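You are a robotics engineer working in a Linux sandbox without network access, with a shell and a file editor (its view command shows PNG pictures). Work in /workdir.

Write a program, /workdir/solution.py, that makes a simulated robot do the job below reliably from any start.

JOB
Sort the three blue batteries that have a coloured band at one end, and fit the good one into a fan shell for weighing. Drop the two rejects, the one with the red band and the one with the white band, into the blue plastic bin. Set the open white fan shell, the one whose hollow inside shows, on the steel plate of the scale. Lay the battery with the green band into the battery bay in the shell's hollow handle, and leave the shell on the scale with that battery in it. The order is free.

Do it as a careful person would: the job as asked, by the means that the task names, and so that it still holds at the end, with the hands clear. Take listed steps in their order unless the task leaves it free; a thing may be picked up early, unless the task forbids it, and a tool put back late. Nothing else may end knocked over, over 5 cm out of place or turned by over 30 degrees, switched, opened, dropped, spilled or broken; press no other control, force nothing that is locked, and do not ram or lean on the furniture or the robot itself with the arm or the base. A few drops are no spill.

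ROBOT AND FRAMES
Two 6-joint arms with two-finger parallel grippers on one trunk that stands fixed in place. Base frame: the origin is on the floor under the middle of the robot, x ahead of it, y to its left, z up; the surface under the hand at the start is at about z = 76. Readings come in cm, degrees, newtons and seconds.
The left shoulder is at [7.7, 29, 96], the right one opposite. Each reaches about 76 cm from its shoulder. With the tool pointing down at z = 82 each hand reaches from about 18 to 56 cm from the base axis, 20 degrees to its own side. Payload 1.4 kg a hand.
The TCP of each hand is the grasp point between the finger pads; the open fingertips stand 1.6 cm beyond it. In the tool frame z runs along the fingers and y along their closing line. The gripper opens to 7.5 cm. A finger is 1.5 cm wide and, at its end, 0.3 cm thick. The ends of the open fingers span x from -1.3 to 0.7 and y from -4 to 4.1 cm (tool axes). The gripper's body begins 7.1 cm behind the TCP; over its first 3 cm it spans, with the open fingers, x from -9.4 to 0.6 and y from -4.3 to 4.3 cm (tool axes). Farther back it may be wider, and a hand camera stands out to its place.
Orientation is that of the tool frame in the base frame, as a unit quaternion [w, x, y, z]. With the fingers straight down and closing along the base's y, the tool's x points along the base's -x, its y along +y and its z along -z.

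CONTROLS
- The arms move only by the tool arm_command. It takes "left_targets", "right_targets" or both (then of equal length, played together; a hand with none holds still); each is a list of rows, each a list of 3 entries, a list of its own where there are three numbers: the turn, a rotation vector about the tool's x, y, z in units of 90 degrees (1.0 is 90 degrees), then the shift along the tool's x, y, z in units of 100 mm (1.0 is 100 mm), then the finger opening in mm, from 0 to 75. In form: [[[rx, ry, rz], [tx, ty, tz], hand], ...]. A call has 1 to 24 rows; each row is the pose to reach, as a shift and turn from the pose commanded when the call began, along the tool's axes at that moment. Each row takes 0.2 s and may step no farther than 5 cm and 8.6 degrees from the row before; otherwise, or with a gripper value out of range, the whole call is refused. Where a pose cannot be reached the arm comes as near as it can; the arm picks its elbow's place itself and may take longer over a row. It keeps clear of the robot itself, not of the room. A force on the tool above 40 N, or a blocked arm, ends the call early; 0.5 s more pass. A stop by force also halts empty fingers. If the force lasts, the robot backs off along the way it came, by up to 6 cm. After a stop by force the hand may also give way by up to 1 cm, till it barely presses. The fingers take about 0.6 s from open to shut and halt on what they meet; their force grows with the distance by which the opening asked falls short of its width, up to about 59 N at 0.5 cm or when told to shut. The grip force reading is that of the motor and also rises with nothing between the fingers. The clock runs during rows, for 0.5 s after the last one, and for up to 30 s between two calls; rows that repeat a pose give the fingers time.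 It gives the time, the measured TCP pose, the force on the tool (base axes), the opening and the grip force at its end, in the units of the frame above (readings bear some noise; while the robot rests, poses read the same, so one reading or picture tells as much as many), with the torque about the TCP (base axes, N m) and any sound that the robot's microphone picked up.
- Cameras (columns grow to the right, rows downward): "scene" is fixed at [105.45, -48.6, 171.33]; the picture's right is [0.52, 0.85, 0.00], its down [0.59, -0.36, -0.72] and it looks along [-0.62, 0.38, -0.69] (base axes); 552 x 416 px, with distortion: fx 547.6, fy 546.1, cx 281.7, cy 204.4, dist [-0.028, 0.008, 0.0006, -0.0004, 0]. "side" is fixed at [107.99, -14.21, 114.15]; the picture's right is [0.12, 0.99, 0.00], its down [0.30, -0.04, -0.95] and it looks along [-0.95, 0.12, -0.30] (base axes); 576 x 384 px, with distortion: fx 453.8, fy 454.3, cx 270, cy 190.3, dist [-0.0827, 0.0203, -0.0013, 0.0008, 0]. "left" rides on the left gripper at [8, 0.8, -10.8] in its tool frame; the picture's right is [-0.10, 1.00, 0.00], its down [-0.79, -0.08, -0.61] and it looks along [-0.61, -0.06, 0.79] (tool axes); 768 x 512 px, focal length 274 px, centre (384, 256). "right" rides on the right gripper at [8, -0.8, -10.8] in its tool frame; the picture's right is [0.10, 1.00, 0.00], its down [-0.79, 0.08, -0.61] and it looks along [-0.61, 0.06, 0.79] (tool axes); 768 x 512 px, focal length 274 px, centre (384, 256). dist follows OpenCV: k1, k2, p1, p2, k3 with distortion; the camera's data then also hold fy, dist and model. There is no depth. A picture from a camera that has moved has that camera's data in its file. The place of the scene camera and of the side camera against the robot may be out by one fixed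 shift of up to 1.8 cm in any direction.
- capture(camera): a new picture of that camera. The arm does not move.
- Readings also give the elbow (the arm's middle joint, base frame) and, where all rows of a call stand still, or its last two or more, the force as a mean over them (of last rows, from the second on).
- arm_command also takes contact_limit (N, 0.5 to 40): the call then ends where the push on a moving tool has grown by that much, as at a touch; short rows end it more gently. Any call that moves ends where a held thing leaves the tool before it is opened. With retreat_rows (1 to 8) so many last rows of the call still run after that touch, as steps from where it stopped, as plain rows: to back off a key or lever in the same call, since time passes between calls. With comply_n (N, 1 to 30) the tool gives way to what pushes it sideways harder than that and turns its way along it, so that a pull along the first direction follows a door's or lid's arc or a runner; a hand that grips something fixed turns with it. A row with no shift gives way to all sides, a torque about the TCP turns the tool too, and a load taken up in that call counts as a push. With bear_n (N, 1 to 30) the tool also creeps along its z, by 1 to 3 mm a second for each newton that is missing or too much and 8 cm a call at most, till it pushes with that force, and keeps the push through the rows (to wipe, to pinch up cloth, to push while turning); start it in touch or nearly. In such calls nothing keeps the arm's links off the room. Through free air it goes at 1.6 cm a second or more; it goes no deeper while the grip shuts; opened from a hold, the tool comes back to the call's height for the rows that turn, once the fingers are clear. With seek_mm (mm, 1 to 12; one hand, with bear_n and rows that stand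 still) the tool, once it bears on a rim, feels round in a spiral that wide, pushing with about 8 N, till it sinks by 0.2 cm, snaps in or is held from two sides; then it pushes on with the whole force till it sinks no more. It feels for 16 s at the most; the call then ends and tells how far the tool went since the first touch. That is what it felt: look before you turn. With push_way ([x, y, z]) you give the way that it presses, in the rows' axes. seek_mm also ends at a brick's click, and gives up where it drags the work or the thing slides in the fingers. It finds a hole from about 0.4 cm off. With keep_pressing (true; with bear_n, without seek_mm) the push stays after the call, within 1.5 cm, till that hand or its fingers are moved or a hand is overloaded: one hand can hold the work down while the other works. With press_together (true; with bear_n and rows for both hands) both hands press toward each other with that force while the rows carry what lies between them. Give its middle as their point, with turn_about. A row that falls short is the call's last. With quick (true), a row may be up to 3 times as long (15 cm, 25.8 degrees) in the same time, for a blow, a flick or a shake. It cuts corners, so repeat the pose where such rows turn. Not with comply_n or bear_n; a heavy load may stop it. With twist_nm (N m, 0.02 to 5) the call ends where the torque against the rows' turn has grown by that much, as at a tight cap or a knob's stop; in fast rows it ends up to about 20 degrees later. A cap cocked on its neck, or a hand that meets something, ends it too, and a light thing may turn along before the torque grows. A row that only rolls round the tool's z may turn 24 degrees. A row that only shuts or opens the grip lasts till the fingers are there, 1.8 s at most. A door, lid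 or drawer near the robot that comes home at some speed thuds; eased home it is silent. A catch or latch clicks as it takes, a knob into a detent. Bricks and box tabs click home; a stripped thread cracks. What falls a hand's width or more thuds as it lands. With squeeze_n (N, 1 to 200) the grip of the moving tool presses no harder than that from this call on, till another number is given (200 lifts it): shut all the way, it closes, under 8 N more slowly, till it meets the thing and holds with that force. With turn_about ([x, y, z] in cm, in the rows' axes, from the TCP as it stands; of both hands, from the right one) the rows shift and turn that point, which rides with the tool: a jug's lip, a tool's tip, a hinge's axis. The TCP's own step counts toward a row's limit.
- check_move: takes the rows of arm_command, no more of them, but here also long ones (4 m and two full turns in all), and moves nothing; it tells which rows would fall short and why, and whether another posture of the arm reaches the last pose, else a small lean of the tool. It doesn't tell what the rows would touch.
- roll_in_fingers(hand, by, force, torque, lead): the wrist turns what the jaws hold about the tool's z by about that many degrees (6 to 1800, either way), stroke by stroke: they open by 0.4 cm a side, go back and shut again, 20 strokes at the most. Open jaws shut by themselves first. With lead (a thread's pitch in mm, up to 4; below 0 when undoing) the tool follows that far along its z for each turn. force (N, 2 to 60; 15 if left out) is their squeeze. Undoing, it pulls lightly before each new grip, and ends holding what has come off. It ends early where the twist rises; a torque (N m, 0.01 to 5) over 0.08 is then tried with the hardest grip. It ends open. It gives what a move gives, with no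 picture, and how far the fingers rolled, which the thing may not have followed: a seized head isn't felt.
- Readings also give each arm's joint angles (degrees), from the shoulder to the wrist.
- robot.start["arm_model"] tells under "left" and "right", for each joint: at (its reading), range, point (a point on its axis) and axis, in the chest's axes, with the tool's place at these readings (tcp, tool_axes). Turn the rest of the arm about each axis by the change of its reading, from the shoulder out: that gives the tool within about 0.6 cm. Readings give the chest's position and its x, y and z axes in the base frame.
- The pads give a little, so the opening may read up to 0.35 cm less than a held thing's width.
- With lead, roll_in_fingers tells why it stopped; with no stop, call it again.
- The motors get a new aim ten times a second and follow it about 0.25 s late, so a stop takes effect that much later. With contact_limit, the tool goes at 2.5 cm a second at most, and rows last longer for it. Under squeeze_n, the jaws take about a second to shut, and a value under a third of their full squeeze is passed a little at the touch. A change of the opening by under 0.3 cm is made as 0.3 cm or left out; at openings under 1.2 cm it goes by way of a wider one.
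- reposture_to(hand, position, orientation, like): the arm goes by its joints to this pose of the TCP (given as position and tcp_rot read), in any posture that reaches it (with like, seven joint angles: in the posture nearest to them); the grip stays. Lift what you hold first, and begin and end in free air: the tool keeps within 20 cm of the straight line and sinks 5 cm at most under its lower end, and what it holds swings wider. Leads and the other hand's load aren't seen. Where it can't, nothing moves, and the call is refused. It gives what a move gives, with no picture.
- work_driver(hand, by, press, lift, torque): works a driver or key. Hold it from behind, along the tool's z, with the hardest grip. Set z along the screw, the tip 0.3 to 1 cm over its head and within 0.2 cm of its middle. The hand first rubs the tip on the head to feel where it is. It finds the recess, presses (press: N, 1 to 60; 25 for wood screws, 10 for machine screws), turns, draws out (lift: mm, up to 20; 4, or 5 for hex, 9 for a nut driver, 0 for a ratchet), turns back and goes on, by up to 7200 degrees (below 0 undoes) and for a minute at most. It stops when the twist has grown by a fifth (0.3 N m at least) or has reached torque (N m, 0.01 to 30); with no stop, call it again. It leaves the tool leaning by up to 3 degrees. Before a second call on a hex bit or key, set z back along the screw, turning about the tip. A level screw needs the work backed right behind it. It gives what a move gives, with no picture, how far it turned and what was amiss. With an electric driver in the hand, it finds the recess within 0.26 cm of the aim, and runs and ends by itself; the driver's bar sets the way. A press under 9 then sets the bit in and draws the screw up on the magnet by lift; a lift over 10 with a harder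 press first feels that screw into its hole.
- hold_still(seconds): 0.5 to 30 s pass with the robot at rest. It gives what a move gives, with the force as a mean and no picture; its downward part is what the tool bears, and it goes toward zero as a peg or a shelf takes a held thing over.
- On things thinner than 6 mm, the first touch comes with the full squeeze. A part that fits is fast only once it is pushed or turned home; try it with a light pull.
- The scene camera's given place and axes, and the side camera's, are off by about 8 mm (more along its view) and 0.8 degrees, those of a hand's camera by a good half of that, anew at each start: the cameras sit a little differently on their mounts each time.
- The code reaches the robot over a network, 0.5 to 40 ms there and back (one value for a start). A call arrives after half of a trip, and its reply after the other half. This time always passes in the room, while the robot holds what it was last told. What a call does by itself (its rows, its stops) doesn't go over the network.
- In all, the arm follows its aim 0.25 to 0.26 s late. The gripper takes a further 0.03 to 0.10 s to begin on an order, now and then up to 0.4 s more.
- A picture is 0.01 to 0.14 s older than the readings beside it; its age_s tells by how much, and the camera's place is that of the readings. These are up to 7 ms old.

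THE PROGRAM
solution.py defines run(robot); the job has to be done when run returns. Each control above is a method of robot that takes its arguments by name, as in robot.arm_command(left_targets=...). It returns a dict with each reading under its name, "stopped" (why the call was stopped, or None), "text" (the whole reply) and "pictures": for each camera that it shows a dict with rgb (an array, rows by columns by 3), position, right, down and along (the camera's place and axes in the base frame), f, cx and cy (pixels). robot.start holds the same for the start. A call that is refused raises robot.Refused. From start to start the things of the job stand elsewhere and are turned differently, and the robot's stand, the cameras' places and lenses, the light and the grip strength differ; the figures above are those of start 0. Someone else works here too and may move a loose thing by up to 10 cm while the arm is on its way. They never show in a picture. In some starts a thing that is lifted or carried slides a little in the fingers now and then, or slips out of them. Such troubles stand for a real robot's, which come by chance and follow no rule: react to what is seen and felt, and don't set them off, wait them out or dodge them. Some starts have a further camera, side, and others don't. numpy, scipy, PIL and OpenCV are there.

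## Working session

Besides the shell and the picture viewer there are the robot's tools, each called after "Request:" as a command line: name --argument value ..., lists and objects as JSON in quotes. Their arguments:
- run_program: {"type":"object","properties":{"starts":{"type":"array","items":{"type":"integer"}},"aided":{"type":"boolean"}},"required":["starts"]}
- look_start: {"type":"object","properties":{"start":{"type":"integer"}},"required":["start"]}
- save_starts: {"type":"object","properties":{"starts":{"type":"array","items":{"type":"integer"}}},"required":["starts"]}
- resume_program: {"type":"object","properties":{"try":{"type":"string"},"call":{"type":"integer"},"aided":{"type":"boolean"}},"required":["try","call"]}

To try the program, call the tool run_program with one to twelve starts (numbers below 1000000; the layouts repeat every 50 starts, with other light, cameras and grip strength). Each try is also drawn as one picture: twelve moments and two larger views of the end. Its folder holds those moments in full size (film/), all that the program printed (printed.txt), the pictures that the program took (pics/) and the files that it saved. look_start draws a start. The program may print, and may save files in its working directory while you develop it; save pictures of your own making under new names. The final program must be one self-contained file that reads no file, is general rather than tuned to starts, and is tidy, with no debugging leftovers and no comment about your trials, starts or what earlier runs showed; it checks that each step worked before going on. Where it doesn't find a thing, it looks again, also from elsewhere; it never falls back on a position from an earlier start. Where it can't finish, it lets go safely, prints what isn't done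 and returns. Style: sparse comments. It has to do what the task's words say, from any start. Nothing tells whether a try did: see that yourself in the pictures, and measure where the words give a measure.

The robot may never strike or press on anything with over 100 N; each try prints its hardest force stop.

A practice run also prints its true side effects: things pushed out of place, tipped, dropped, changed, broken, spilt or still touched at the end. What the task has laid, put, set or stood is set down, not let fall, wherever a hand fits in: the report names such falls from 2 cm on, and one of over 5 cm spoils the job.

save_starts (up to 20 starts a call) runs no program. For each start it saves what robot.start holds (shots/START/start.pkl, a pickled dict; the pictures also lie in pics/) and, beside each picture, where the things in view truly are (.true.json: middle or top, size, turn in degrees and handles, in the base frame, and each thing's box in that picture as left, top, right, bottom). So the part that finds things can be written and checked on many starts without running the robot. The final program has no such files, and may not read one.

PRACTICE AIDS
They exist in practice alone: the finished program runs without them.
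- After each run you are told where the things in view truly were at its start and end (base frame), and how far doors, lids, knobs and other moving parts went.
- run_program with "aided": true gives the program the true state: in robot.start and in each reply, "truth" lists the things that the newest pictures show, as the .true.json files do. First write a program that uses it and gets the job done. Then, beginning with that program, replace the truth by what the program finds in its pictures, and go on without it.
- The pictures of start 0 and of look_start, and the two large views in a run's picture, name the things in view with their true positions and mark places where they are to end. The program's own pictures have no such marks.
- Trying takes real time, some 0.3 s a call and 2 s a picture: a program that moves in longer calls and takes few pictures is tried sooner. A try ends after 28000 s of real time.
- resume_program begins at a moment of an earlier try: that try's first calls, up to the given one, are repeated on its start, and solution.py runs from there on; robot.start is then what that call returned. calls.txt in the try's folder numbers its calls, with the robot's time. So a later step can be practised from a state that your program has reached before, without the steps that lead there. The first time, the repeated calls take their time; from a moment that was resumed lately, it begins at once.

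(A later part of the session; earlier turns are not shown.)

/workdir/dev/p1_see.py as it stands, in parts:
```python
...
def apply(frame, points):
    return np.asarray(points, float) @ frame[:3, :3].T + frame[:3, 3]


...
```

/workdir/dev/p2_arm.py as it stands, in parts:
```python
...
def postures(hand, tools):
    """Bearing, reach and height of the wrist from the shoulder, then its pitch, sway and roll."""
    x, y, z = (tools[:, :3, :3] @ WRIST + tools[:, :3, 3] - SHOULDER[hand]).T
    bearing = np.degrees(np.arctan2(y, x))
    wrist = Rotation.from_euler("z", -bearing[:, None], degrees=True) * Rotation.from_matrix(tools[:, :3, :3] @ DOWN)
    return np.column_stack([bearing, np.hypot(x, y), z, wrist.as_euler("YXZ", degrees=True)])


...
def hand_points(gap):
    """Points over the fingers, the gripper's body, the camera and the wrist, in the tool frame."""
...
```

```bash
cd /workdir && cat > dev/probe.py <<'E'
import sys; sys.path.insert(0,'dev')
from p2_arm import *
import pickle,collections
np.set_printoptions(suppress=True,precision=1,linewidth=170,legacy='1.25')
out=pickle.load(open('runs/005_start27/probe.pkl','rb'))
k='left hand would fall short'
print([o for T,r,o in out if k in o][0])
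def sd(P,lo,hi):
    c=(np.array(lo)+hi)/2; d=abs(P-c)-(np.array(hi)-lo)/2; return (np.linalg.norm(np.maximum(d,0),axis=1)+np.minimum(d.max(1),0))
H=hand_points(4); print(len(H))
R=[]
for i,(T,r,o) in enumerate(out[:300]):
    P=apply(T,H); d=sd(P,(-10,-40,86),(15,40,92)); R.append((d.min(),k in o,i,H[d.argmin()],P[d.argmin()],str(o.get(k))[:110]))
R.sort(key=lambda r:r[0])
for lo in np.arange(-4,6,.5): 
    q=[r[1] for r in R if lo<=r[0]<lo+.5]; print(lo,len(q),sum(q))
for r in R:
    if r[1] and r[0]>0: print(round(r[0],1),r[3:])
print([(round(r,1),k in o) for T,r,o in sorted(out[300:],key=lambda a:a[1])])
E
python3 dev/probe.py
```

```text
{'stopped': None, 'text': "left hand would fall short: row 6 (row 6: the arm would meet the robot's body; short by 4.8 cm and 0.0 degrees; no clear posture reaches the last pose from here; it does with the tool turned by [-13.0, 8.0, -1.0] degrees about the base axes)", 'left hand would fall short': "row 6 (row 6: the arm would meet the robot's body; short by 4.8 cm and 0.0 degrees; no clear posture reaches the last pose from here; it does with the tool turned by [-13.0, 8.0, -1.0] degrees about the base axes)", 'truth': [{'name': 'red-ringed battery', 'centre': [23.9, 11.4, 76.9], 'size': [6.8, 1.8, 1.8], 'yaw': 67.0, 'tilt': 0, 'foot_top_z': [76.0, 77.8]}, {'name': 'parts bin', 'centre': [43.8, 24.5, 79.3], 'size': [12.2, 16.6, 6.6], 'yaw': -110.0, 'tilt': 0, 'foot_top_z': [76.0, 82.6]}, {'name': 'white-ringed battery', 'centre': [27.2, 2.4, 76.9], 'size': [6.8, 1.8, 1.8], 'yaw': 116.0, 'tilt': 0, 'foot_top_z': [76.0, 77.8]}, {'name': 'fan shell', 'centre': [46.7, -6.0, 77.3], 'size': [19.5, 6.7, 2.6], 'yaw': 79.0, 'tilt': 0, 'foot_top_z': [76.0, 78.6]}, {'name': 'bench scale pan', 'top': [37.8, -27.0, 77.8], 'size': [14.6, 14.0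], 'yaw': -90.0}, {'name': 'green-ringed battery', 'centre': [27.2, -12.2, 76.9], 'size': [6.8, 1.8, 1.8], 'yaw': 141.0, 'tilt': 0, 'foot_top_z': [76.0, 77.8]}, {'name': 'battery bay', 'top': [46.0, -6.5, 76.2], 'size': [8.0, 2.3], 'yaw': 79.0}, {'name': 'white-ringed battery plug', 'centre': [19.2, 10.5, 76.1], 'size': [0.6, 0.4, 0.3], 'yaw': -42.0, 'tilt': 10, 'foot_top_z': [75.9, 76.3]}, {'name': 'red-ringed battery plug', 'centre': [24.8, 20.4, 76.2], 'size': [0.6, 0.4, 0.3], 'yaw': -90.0, 'tilt': 1, 'foot_top_z': [76.0, 76.3]}, {'name': 'green-ringed battery plug', 'centre': [19.3, -12.2, 76.1], 'size': [0.6, 0.4, 0.3], 'yaw': -94.0, 'tilt': 18, 'foot_top_z': [75.9, 76.3]}, {'name': 'battery lead', 'centre': [19.2, 11.5, 74.6], 'corners': [[25.7, 5.4, 76.9], [16.4, 15.5, 71.8], [15.5, 14.9, 73.5], [25.7, 5.4, 76.9]], 'top_z': 76.9}, {'name': 'bench scale', 'centre': [36.0, -27.0, 76.9], 'size': [17.0, 22.0, 1.8], 'yaw': -90.0, 'tilt': 0, 'foot_top_z': [76.0, 77.8]}, {'name': 'battery lead', 'centre': [28.1, 23.0, 76.2], 'corners': [[32.3, 26.7, 76.1], [29.6, 28.4, 76.1], [25.3, 14.5, 76.9], [25.3, 14.5, 76.9]], 'top_z': 76.9}, {'name': 'battery lead', 'centre': [17.6, -6.1, 75.4], 'corners': [[24.5, -10.1, 76.9], [14.9, -1.6, 74.9], [12.3, -3.4, 74.0], [19.3, -11.9, 76.1]], 'top_z': 76.9}, {'name': 'bench scale tare button', 'centre': [27.4, -32.5, 77.9], 'handles': [[27.4, -32.5, 78.1]], 'moves': 'slides', 'axis': [0.0, 0.0, -1.0], 'now': -0.0, 'shut_open': [0.0, 0.2]}, {'name': 'fan wheel', 'centre': [47.4, 1.0, 77.2], 'moves': 'turns', 'axis': [0.0, 0.0, 1.0], 'pivot': [47.4, 1.0, 77.0], 'now': 0.0, 'shut_open': [0.0, 360.0]}]}
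278
-4.0 0 0
-3.5 0 0
-3.0 25 18
-2.5 16 14
-2.0 12 9
-1.5 20 16
-1.0 17 11
-0.5 23 17
0.0 18 13
0.5 16 7
1.0 19 8
1.5 15 5
2.0 12 7
2.5 12 5
3.0 19 6
3.5 15 7
4.0 16 7
4.5 7 3
5.0 14 6
5.5 5 1
0.1 (array([-2.1,  4.2, -4.7]), array([14.7, 40.1, 91. ]), "row 6 (row 6: the arm would meet the robot's body; short by 0.9 cm and 0.0 degrees; no clear posture reaches t")
0.1 (array([-2.1,  4.2, -4.7]), array([14.9, 38.9, 92.1]), "row 6 (row 6: the arm would meet the robot's body; short by 1.8 cm and 0.0 degrees; no clear posture reaches t")
0.2 (array([10.2,  2.8, -8.6]), array([15.2,  5.7, 90.5]), 'row 4 (row 4: joint 4 at its end (1 is at the shoulder); short by 0.5 cm and 3.0 degrees; another posture of t')
0.2 (array([-4.4, -6.5, -7.1]), array([15.2, 28.4, 91.5]), 'row 1, 2, 3, 4, 5, 6 (row 1: joint 4 at its end (1 is at the shoulder); short by 0.5 cm and 2.0 degrees; no cl')
0.2 (array([ 0.6, -6.5, -7.1]), array([15.2, -4.8, 90.2]), 'row 1, 2, 3, 4, 5, 6 (row 1: joint 4 at its end (1 is at the shoulder); short by 1.1 cm and 8.0 degrees; no cl')
0.2 (array([  8. ,   2.8, -13. ]), array([15.2, 25.6, 86. ]), "row 6 (row 6: the arm would meet the robot's body; short by 2.5 cm and 0.0 degrees; no clear posture reaches t")
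0.2 (array([ 0.6, -4.2, -4.7]), array([15. , 38.3, 92.2]), 'row 4 (row 4: joint 4 at its end (1 is at the shoulder); short by 3.5 cm and 5.0 degrees; no clear posture rea')
0.3 (array([ 0.6, -6.5, -7.1]), array([15.3, 33.3, 86.4]), 'row 2, 3, 4, 6 (row 2: joint 4 at its end (1 is at the shoulder); short by 6.6 cm and 14.0 degrees; no clear p')
0.3 (array([ 0.6, -6.5, -7.1]), array([15.3,  7.2, 90.1]), 'row 2, 3, 4, 5, 6 (row 2: joint 4 at its end (1 is at the shoulder); short by 0.5 cm and 9.0 degrees; no clear')
0.4 (array([10.2,  2.8, -8.6]), array([15.2, 29.8, 92.3]), 'row 2, 3, 4 (row 2: joint 4 at its end (1 is at the shoulder); short by 2.2 cm and 3.0 degrees; another postur')
0.5 (array([ 0.6,  2.7, -0.9]), array([15.1, 26.5, 92.5]), "row 6 (row 6: the arm would meet the robot's body; short by 1.7 cm and 0.0 degrees; no clear posture reaches t")
0.5 (array([ 10.2,  -2.8, -13. ]), array([15.4,  1.4, 92.2]), 'row 1, 2, 3, 4, 5, 6 (row 1: joint 4 at its end (1 is at the shoulder); short by 0.8 cm and 5.0 degrees; no cl')
0.5 (array([ 0.6,  4.2, -4.7]), array([15.3, 36.6, 92.4]), 'row 3, 4 (row 3: joint 4 at its end (1 is at the shoulder); short by 2.2 cm and 5.0 degrees; another posture o')
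0.5 (array([-1.6, -2.5,  0.3]), array([15.4, 14.9, 92.3]), 'row 3, 4 (row 3: joint 4 at its end (1 is at the shoulder); short by 0.6 cm and 15.0 degrees; another posture ')
0.6 (array([ -9.4,  -6.5, -10.1]), array([15.6,  1.5, 91. ]), 'row 2, 3, 4, 5, 6 (row 2: joint 4 at its end (1 is at the shoulder); short by 0.7 cm and 29.0 degrees; another')
0.8 (array([10.2, -2.8, -8.6]), array([15.8, 17.1, 86.1]), "row 6 (row 6: the arm would meet the robot's body; short by 0.9 cm and 0.0 degrees; no clear posture reaches t")
0.9 (array([  0.6,  -6.5, -10.1]), array([15.9, 15.3, 88.1]), "row 6 (row 6: the arm would meet the robot's body; short by 0.6 cm and 0.0 degrees; no clear posture reaches t")
0.9 (array([ 0.6, -6.5, -7.1]), array([15.6, 15. , 92.7]), 'row 5, 6 (row 5: the arm would meet the other arm; short by 7.1 cm and 0.0 degrees; another posture of the arm')
1.0 (array([10.2,  2.8, -8.6]), array([16. , 18.3, 89.2]), 'row 2, 3, 4 (row 2: joint 4 at its end (1 is at the shoulder); short by 2.3 cm and 8.0 degrees; another postur')
1.0 (array([10.2,  2.8, -8.6]), array([16. , 21.7, 90.9]), 'row 4 (row 4: joint 4 at its end (1 is at the shoulder); short by 2.3 cm and 6.0 degrees; another posture of t')
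1.1 (array([10.2, -2.8, -8.6]), array([16.1, 24. , 89.1]), 'row 2, 3, 4 (row 2: joint 4 at its end (1 is at the shoulder); short by 2.5 cm and 9.0 degrees; another postur')
1.1 (array([ 0.6, -6.5, -7.1]), array([15.7,  7.5, 92.9]), 'row 5, 6 (row 5: the arm would meet the other arm; short by 7.3 cm and 0.0 degrees; another posture of the arm')
1.1 (array([ -6.9,  -6.5, -10.1]), array([16. ,  4.2, 85.5]), 'row 5, 6 (row 5: the arm would meet the other arm; short by 18.3 cm and 0.0 degrees; another posture of the ar')
1.1 (array([ 0.6, -4.2, -4.7]), array([16. , 11.7, 92.5]), 'row 3, 4, 5, 6 (row 3: joint 4 at its end (1 is at the shoulder); short by 0.9 cm and 18.0 degrees; another po')
1.2 (array([-6.2, -4.2, -4.7]), array([16.2, 21.2, 92. ]), 'row 2, 3, 4 (row 2: joint 4 at its end (1 is at the shoulder); short by 0.9 cm and 11.0 degrees; another postu')
1.3 (array([ 0.6, -2.1,  1.6]), array([16.3, -3.1, 90.9]), 'row 2, 3, 4, 5, 6 (row 2: joint 4 at its end (1 is at the shoulder); short by 2.2 cm and 5.0 degrees; no clear')
1.3 (array([-9.4, -6.5, -7.1]), array([16.1, 12.1, 92.8]), 'row 5 (row 5: the arm would meet the other arm; short by 6.3 cm and 0.0 degrees; another posture of the arm re')
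1.5 (array([ 0.6, -2.1,  1.6]), array([16.5,  2.8, 90.5]), 'row 3, 4, 5 (row 3: joint 4 at its end (1 is at the shoulder); short by 1.9 cm and 5.0 degrees; another postur')
1.6 (array([10.2, -2.8, -8.6]), array([16.6, 12.7, 89.1]), 'row 3, 4 (row 3: joint 4 at its end (1 is at the shoulder); short by 0.4 cm and 9.0 degrees; another posture o')
1.6 (array([ 10.2,  -2.8, -13. ]), array([16.6,  9.6, 92.5]), 'row 5, 6 (row 5: the arm would meet the other arm; short by 12.0 cm and 0.0 degrees; another posture of the ar')
1.8 (array([10.2,  2.8, -8.6]), array([16.8, -1.3, 90.8]), 'row 3, 4, 5, 6 (row 3: joint 4 at its end (1 is at the shoulder); short by 2.5 cm and 5.0 degrees; another pos')
1.8 (array([ 0.6, -4.2, -4.7]), array([16.8, 23.2, 92.1]), 'row 3, 4 (row 3: joint 4 at its end (1 is at the shoulder); short by 1.8 cm and 5.0 degrees; no clear posture ')
2.0 (array([ 0.6,  6.5, -7.1]), array([17. , 14.2, 86.1]), 'row 2, 3, 4 (row 2: joint 4 at its end (1 is at the shoulder); short by 0.9 cm and 12.0 degrees; another postu')
2.1 (array([-9.4, -6.5, -7.1]), array([15.7, 19.6, 93.9]), 'row 2, 3, 4, 5 (row 2: joint 4 at its end (1 is at the shoulder); short by 3.8 cm and 25.0 degrees; another po')
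2.1 (array([-1.9,  6.5, -7.1]), array([15.5, 40.4, 94. ]), 'row 4 (row 4: joint 4 at its end (1 is at the shoulder); short by 2.3 cm and 5.0 degrees; another posture of t')
2.2 (array([0.6, 2.1, 1.6]), array([17.2,  7.4, 90.8]), 'row 3, 4 (row 3: joint 4 at its end (1 is at the shoulder); short by 2.2 cm and 6.0 degrees; another posture o')
2.2 (array([-9.4,  6.5, -7.1]), array([17.2, 30.2, 91.5]), 'row 2, 3, 4 (row 2: joint 4 at its end (1 is at the shoulder); short by 2.8 cm and 19.0 degrees; another postu')
2.3 (array([-6.2, -4.2, -4.7]), array([17.2,  0.6, 92.6]), 'row 5, 6 (row 5: the arm would meet the other arm; short by 5.7 cm and 0.0 degrees; another posture of the arm')
2.4 (array([10.2, -2.8, -8.6]), array([17.4, -0.7, 88.4]), 'row 1, 2, 3, 4, 5, 6 (row 1: joint 4 at its end (1 is at the shoulder); short by 0.6 cm and 3.0 degrees; anoth')
2.5 (array([ -9.4,  -6.5, -10.1]), array([17.5,  1. , 91.4]), 'row 5, 6 (row 5: the arm would meet the other arm; short by 12.0 cm and 0.0 degrees; another posture of the ar')
2.5 (array([-9.4,  6.5, -7.1]), array([17.1, 37.7, 93.4]), 'row 2, 3, 4, 5 (row 2: joint 4 at its end (1 is at the shoulder); short by 8.0 cm and 32.0 degrees; another po')
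2.6 (array([ 0.6, -2.7, -0.9]), array([17.5, 12.7, 92.7]), 'row 5 (row 5: the arm would meet the other arm; short by 1.2 cm and 0.0 degrees; another posture of the arm re')
2.8 (array([ 0.6, -2.1,  1.6]), array([17.8, 16.2, 90.9]), 'row 2, 3, 4, 5 (row 2: joint 4 at its end (1 is at the shoulder); short by 0.6 cm and 13.0 degrees; another po')
2.9 (array([  0.6,   6.5, -10.1]), array([17.9, 13.3, 91.8]), 'row 3, 4 (row 3: joint 4 at its end (1 is at the shoulder); short by 0.4 cm and 3.0 degrees; another posture o')
2.9 (array([ 0.6, -3.2, -2.2]), array([17.7, -4.1, 93.2]), 'row 4, 5, 6 (row 4: the arm would meet the other arm; short by 2.8 cm and 13.0 degrees; no clear posture reach')
3.2 (array([10.2,  2.8, -8.6]), array([18.2, 38.2, 91. ]), 'row 4 (row 4: joint 4 at its end (1 is at the shoulder); short by 4.3 cm and 4.0 degrees; another posture of t')
3.2 (array([10.2, -2.8, -8.6]), array([18.2, 17.5, 88.6]), 'row 1, 2, 3, 4, 5 (row 1: joint 4 at its end (1 is at the shoulder); short by 0.4 cm and 2.0 degrees; another ')
3.2 (array([-9.4,  6.5, -7.1]), array([18.2, 36.9, 88. ]), 'row 2, 3, 4 (row 2: joint 4 at its end (1 is at the shoulder); short by 0.9 cm and 4.0 degrees; another postur')
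3.3 (array([ 0.6, -6.5, -7.1]), array([17.8, -5.4, 93.7]), 'row 5, 6 (row 5: the arm would meet the other arm; short by 8.3 cm and 0.0 degrees; no clear posture reaches t')
3.3 (array([ 8. ,  2.8, -8.6]), array([13.8,  2.7, 95.3]), 'row 5, 6 (row 5: the arm would meet the other arm; short by 7.6 cm and 0.0 degrees; no clear posture reaches t')
3.3 (array([10.2,  2.8, -8.6]), array([18.1,  1.9, 93.3]), 'row 2, 3, 4 (row 2: joint 4 at its end (1 is at the shoulder); short by 0.8 cm and 11.0 degrees; another postu')
3.6 (array([-9.4, -6.5, -7.1]), array([18.6, 11.3, 91.2]), 'row 2, 3, 4 (row 2: joint 4 at its end (1 is at the shoulder); short by 0.5 cm and 8.0 degrees; another postur')
3.6 (array([ -9.4,  -6.5, -10.1]), array([18.4, 10.3, 93.2]), 'row 3, 4 (row 3: joint 4 at its end (1 is at the shoulder); short by 2.4 cm and 23.0 degrees; another posture ')
3.6 (array([-9.4, -6.5, -7.1]), array([18.6, -3.5, 85.9]), 'row 5, 6 (row 5: the arm would meet the other arm; short by 15.8 cm and 0.0 degrees; another posture of the ar')
3.7 (array([-5.1, -3.7, -3.5]), array([18.7, -2.2, 92.5]), 'row 4, 5, 6 (row 4: joint 4 at its end (1 is at the shoulder); short by 3.0 cm and 21.0 degrees; no clear post')
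3.7 (array([0.6, 2.1, 1.6]), array([18.7, -2. , 85.7]), 'row 5, 6 (row 5: the arm would meet the other arm; short by 8.3 cm and 0.0 degrees; another posture of the arm')
3.7 (array([-9.4, -6.5, -7.1]), array([18.7,  3.7, 89.8]), 'row 4, 5, 6 (row 4: joint 4 at its end (1 is at the shoulder); short by 5.2 cm and 41.0 degrees; no clear post')
3.9 (array([-9.4, -6.5, -7.1]), array([18.9, 14.6, 86.4]), 'row 3, 4 (row 3: joint 4 at its end (1 is at the shoulder); short by 0.9 cm and 8.0 degrees; another posture o')
4.0 (array([ 0.6, -4.2, -4.7]), array([19. , 29.7, 92.5]), 'row 2, 3, 4 (row 2: joint 4 at its end (1 is at the shoulder); short by 2.9 cm and 8.0 degrees; another postur')
4.1 (array([  0.6,  -6.5, -10.1]), array([19.1, 35.2, 88.1]), 'row 3, 4 (row 3: joint 4 at its end (1 is at the shoulder); short by 3.5 cm and 8.0 degrees; another posture o')
4.3 (array([ 8. ,  2.8, -8.6]), array([16.1, 37.5, 96.1]), 'row 4 (row 4: joint 4 at its end (1 is at the shoulder); short by 6.2 cm and 2.0 degrees; another posture of t')
4.3 (array([ 0.6, -2.1,  1.6]), array([19.3, 12. , 90.9]), 'row 4 (row 4: joint 4 at its end (1 is at the shoulder); short by 0.4 cm and 5.0 degrees; another posture of t')
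4.3 (array([-2.8, -2.7, -0.9]), array([18.9,  8.6, 93.9]), 'row 2, 3, 4, 5 (row 2: joint 4 at its end (1 is at the shoulder); short by 0.2 cm and 4.0 degrees; another pos')
4.3 (array([ 0.6, -6.5, -7.1]), array([19.3, 14.1, 92.7]), 'row 2, 3, 4, 5 (row 2: joint 4 at its end (1 is at the shoulder); short by 1.9 cm and 8.0 degrees; another pos')
4.5 (array([ 0.6, -2.5,  0.3]), array([19.5,  7.2, 92. ]), 'row 2, 3, 4, 5 (row 2: joint 4 at its end (1 is at the shoulder); short by 0.2 cm and 4.0 degrees; another pos')
4.5 (array([-6.2,  4.2, -4.7]), array([19.2, 40.1, 93.6]), 'row 3, 4 (row 3: joint 4 at its end (1 is at the shoulder); short by 7.1 cm and 21.0 degrees; another posture ')
4.6 (array([-9.4, -6.5, -7.1]), array([18.7, 17.7, 94.7]), 'row 3, 4 (row 3: joint 4 at its end (1 is at the shoulder); short by 0.5 cm and 3.0 degrees; another posture o')
5.0 (array([ 8. , -2.8, -8.6]), array([17.5, 43.8, 94.1]), 'row 4 (row 4: joint 4 at its end (1 is at the shoulder); short by 2.3 cm and 3.0 degrees; another posture of t')
5.2 (array([ 8. , -2.8, -8.6]), array([16.7, 25.4, 96.9]), 'row 3, 4 (row 3: joint 4 at its end (1 is at the shoulder); short by 4.1 cm and 5.0 degrees; another posture o')
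5.2 (array([-6.2,  4.2, -4.7]), array([18.3, -4.8, 96.1]), 'row 3, 4 (row 3: joint 4 at its end (1 is at the shoulder); short by 2.7 cm and 34.0 degrees; another posture ')
5.2 (array([ 8. , -2.8, -8.6]), array([16.1, 14.9, 97.1]), 'row 2, 3, 4 (row 2: joint 4 at its end (1 is at the shoulder); short by 0.5 cm and 6.0 degrees; another postur')
5.4 (array([0.6, 2.1, 1.6]), array([20.4, 17.4, 90.8]), 'row 2, 3, 4 (row 2: joint 4 at its end (1 is at the shoulder); short by 0.5 cm and 3.0 degrees; another postur')
5.4 (array([-1.6, -2.5,  0.3]), array([20.4, 32.2, 92.4]), 'row 2, 3, 4, 5 (row 2: joint 4 at its end (1 is at the shoulder); short by 4.2 cm and 15.0 degrees; another po')
5.5 (array([ 0.6, -2.1,  1.6]), array([20.5, 39.2, 91. ]), 'row 2, 3, 4, 5 (row 2: joint 4 at its end (1 is at the shoulder); short by 8.0 cm and 9.0 degrees; another pos')
5.6 (array([-5.1,  3.7, -3.5]), array([19.9, 42.5, 92.7]), 'row 2, 3, 4 (row 2: joint 4 at its end (1 is at the shoulder); short by 1.2 cm and 4.0 degrees; another postur')
6.2 (array([ 0.6, -2.1,  1.6]), array([21.2, 19.7, 90.1]), 'row 2, 3, 4 (row 2: joint 4 at its end (1 is at the shoulder); short by 1.1 cm and 2.0 degrees; another postur')
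6.4 (array([ 0.6, -2.1,  1.6]), array([21.4, 27.3, 91.1]), 'row 1, 2, 3, 4, 5 (row 1: joint 4 at its end (1 is at the shoulder); short by 0.9 cm and 1.0 degrees; another ')
7.1 (array([0.6, 2.1, 1.6]), array([22.1, 38.2, 90.6]), 'row 2, 3, 4 (row 2: joint 4 at its end (1 is at the shoulder); short by 6.2 cm and 8.0 degrees; another postur')
7.4 (array([-9.4, -6.5, -7.1]), array([17.9, 11.7, 98.8]), 'row 2, 3, 4 (row 2: joint 4 at its end (1 is at the shoulder); short by 0.9 cm and 12.0 degrees; another postu')
7.6 (array([10.2, -2.8, -8.6]), array([18.8,  3.4, 98.6]), 'row 4, 5, 6 (row 4: the arm would meet the other arm; short by 0.6 cm and 2.0 degrees; no clear posture reache')
7.8 (array([10.2, -2.8, -8.6]), array([17.1,  4.6, 99.5]), 'row 5, 6 (row 5: the arm would meet the other arm; short by 6.1 cm and 0.0 degrees; no clear posture reaches t')
7.9 (array([0.6, 2.1, 1.6]), array([22.9, 38.7, 90.8]), 'row 2, 3, 4 (row 2: joint 4 at its end (1 is at the shoulder); short by 2.1 cm and 2.0 degrees; another postur')
[(-3.8, True), (-3.8, True), (-3.8, True), (-3.8, True), (-3.6, True), (-3.5, True), (-3.3, True), (-3.3, True), (-3.2, True), (-3.1, False), (-3.1, True), (-3.0, True), (-3.0, True), (-2.9, True), (-2.8, True), (-2.6, True), (-2.5, True), (-2.5, True), (-2.5, True), (-2.5, True), (-2.4, True), (-2.4, True), (-2.3, True), (-2.3, True), (-2.1, True), (-2.1, True), (-1.7, True), (-1.5, True), (-1.4, True), (-1.2, True), (-1.1, True), (-0.8, True), (-0.8, False), (-0.8, True), (-0.7, False), (-0.3, True), (-0.3, False), (-0.0, True), (-0.0, True), (0.2, False), (0.3, False), (0.4, True), (0.5, True), (0.6, False), (0.7, True), (0.7, True), (1.0, False), (1.0, False), (1.0, True), (1.4, False), (1.4, False), (1.5, True), (1.6, False), (1.7, False), (1.7, False),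 (1.7, True), (1.7, False), (1.8, False), (1.8, False), (1.9, False), (1.9, True), (2.1, False), (2.2, False), (2.3, False), (2.3, False), (2.6, False), (2.7, False), (2.7, False), (2.8, False), (2.9, False), (2.9, False), (3.0, False), (3.1, False), (3.1, False), (3.3, False), (3.4, True), (3.7, True), (3.8, True), (3.9, False), (4.0, False), (4.1, False), (4.1, False), (4.2, True), (4.3, False), (4.3, False), (4.6, True), (4.6, False), (4.6, False), (4.7, False), (4.9, False), (5.0, False), (5.0, True), (5.1, False), (5.3, False), (5.3, False), (5.3, False), (5.4, False), (5.6, False), (5.7, False), (5.9, False)]
```

```bash
cd /workdir && cat > dev/probe.py <<'E'
import sys; sys.path.insert(0,'dev')
from p2_arm import *
import pickle,re
np.set_printoptions(suppress=True,precision=1,linewidth=170,legacy='1.25')
out=pickle.load(open('runs/005_start27/probe.pkl','rb'))
k='left hand would fall short'
def sd(P,lo,hi):
    c=(np.array(lo)+hi)/2; d=abs(P-c)-(np.array(hi)-lo)/2; return (np.linalg.norm(np.maximum(d,0),axis=1)+np.minimum(d.max(1),0))
H=hand_points(4); R=[]
for i,(T,r,o) in enumerate(out[:300]):
    t=o.get(k,'')
    if t and not t.startswith('row 6 '): continue
    P=apply(T,H); d=sd(P,(-10,-40,86),(15,40,92)); R.append((d.min(),'body' in t,H[d.argmin()],P[d.argmin()],t[14:50]))
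for lo in np.arange(-3,4,.5): 
    q=[r[1] for r in R if lo<=r[0]<lo+.5]; print(lo,len(q),sum(q),end=' | ')
print([r[4] for r in R if r[4] and not r[1]])
for T,r,o in out[300:]:
    t=o.get(k,'')
    if r>0 and t.startswith('row 6 '): print(round(r,1),postures('left',T[None])[0],t[14:80])
E
python3 dev/probe.py
```

```text
-3.0 14 7 | -2.5 10 8 | -2.0 7 4 | -1.5 12 8 | -1.0 10 4 | -0.5 12 6 | 0.0 9 4 | 0.5 11 2 | 1.0 11 0 | 1.5 10 0 | 2.0 5 0 | 2.5 7 0 | 3.0 13 0 | 3.5 8 0 | []
```

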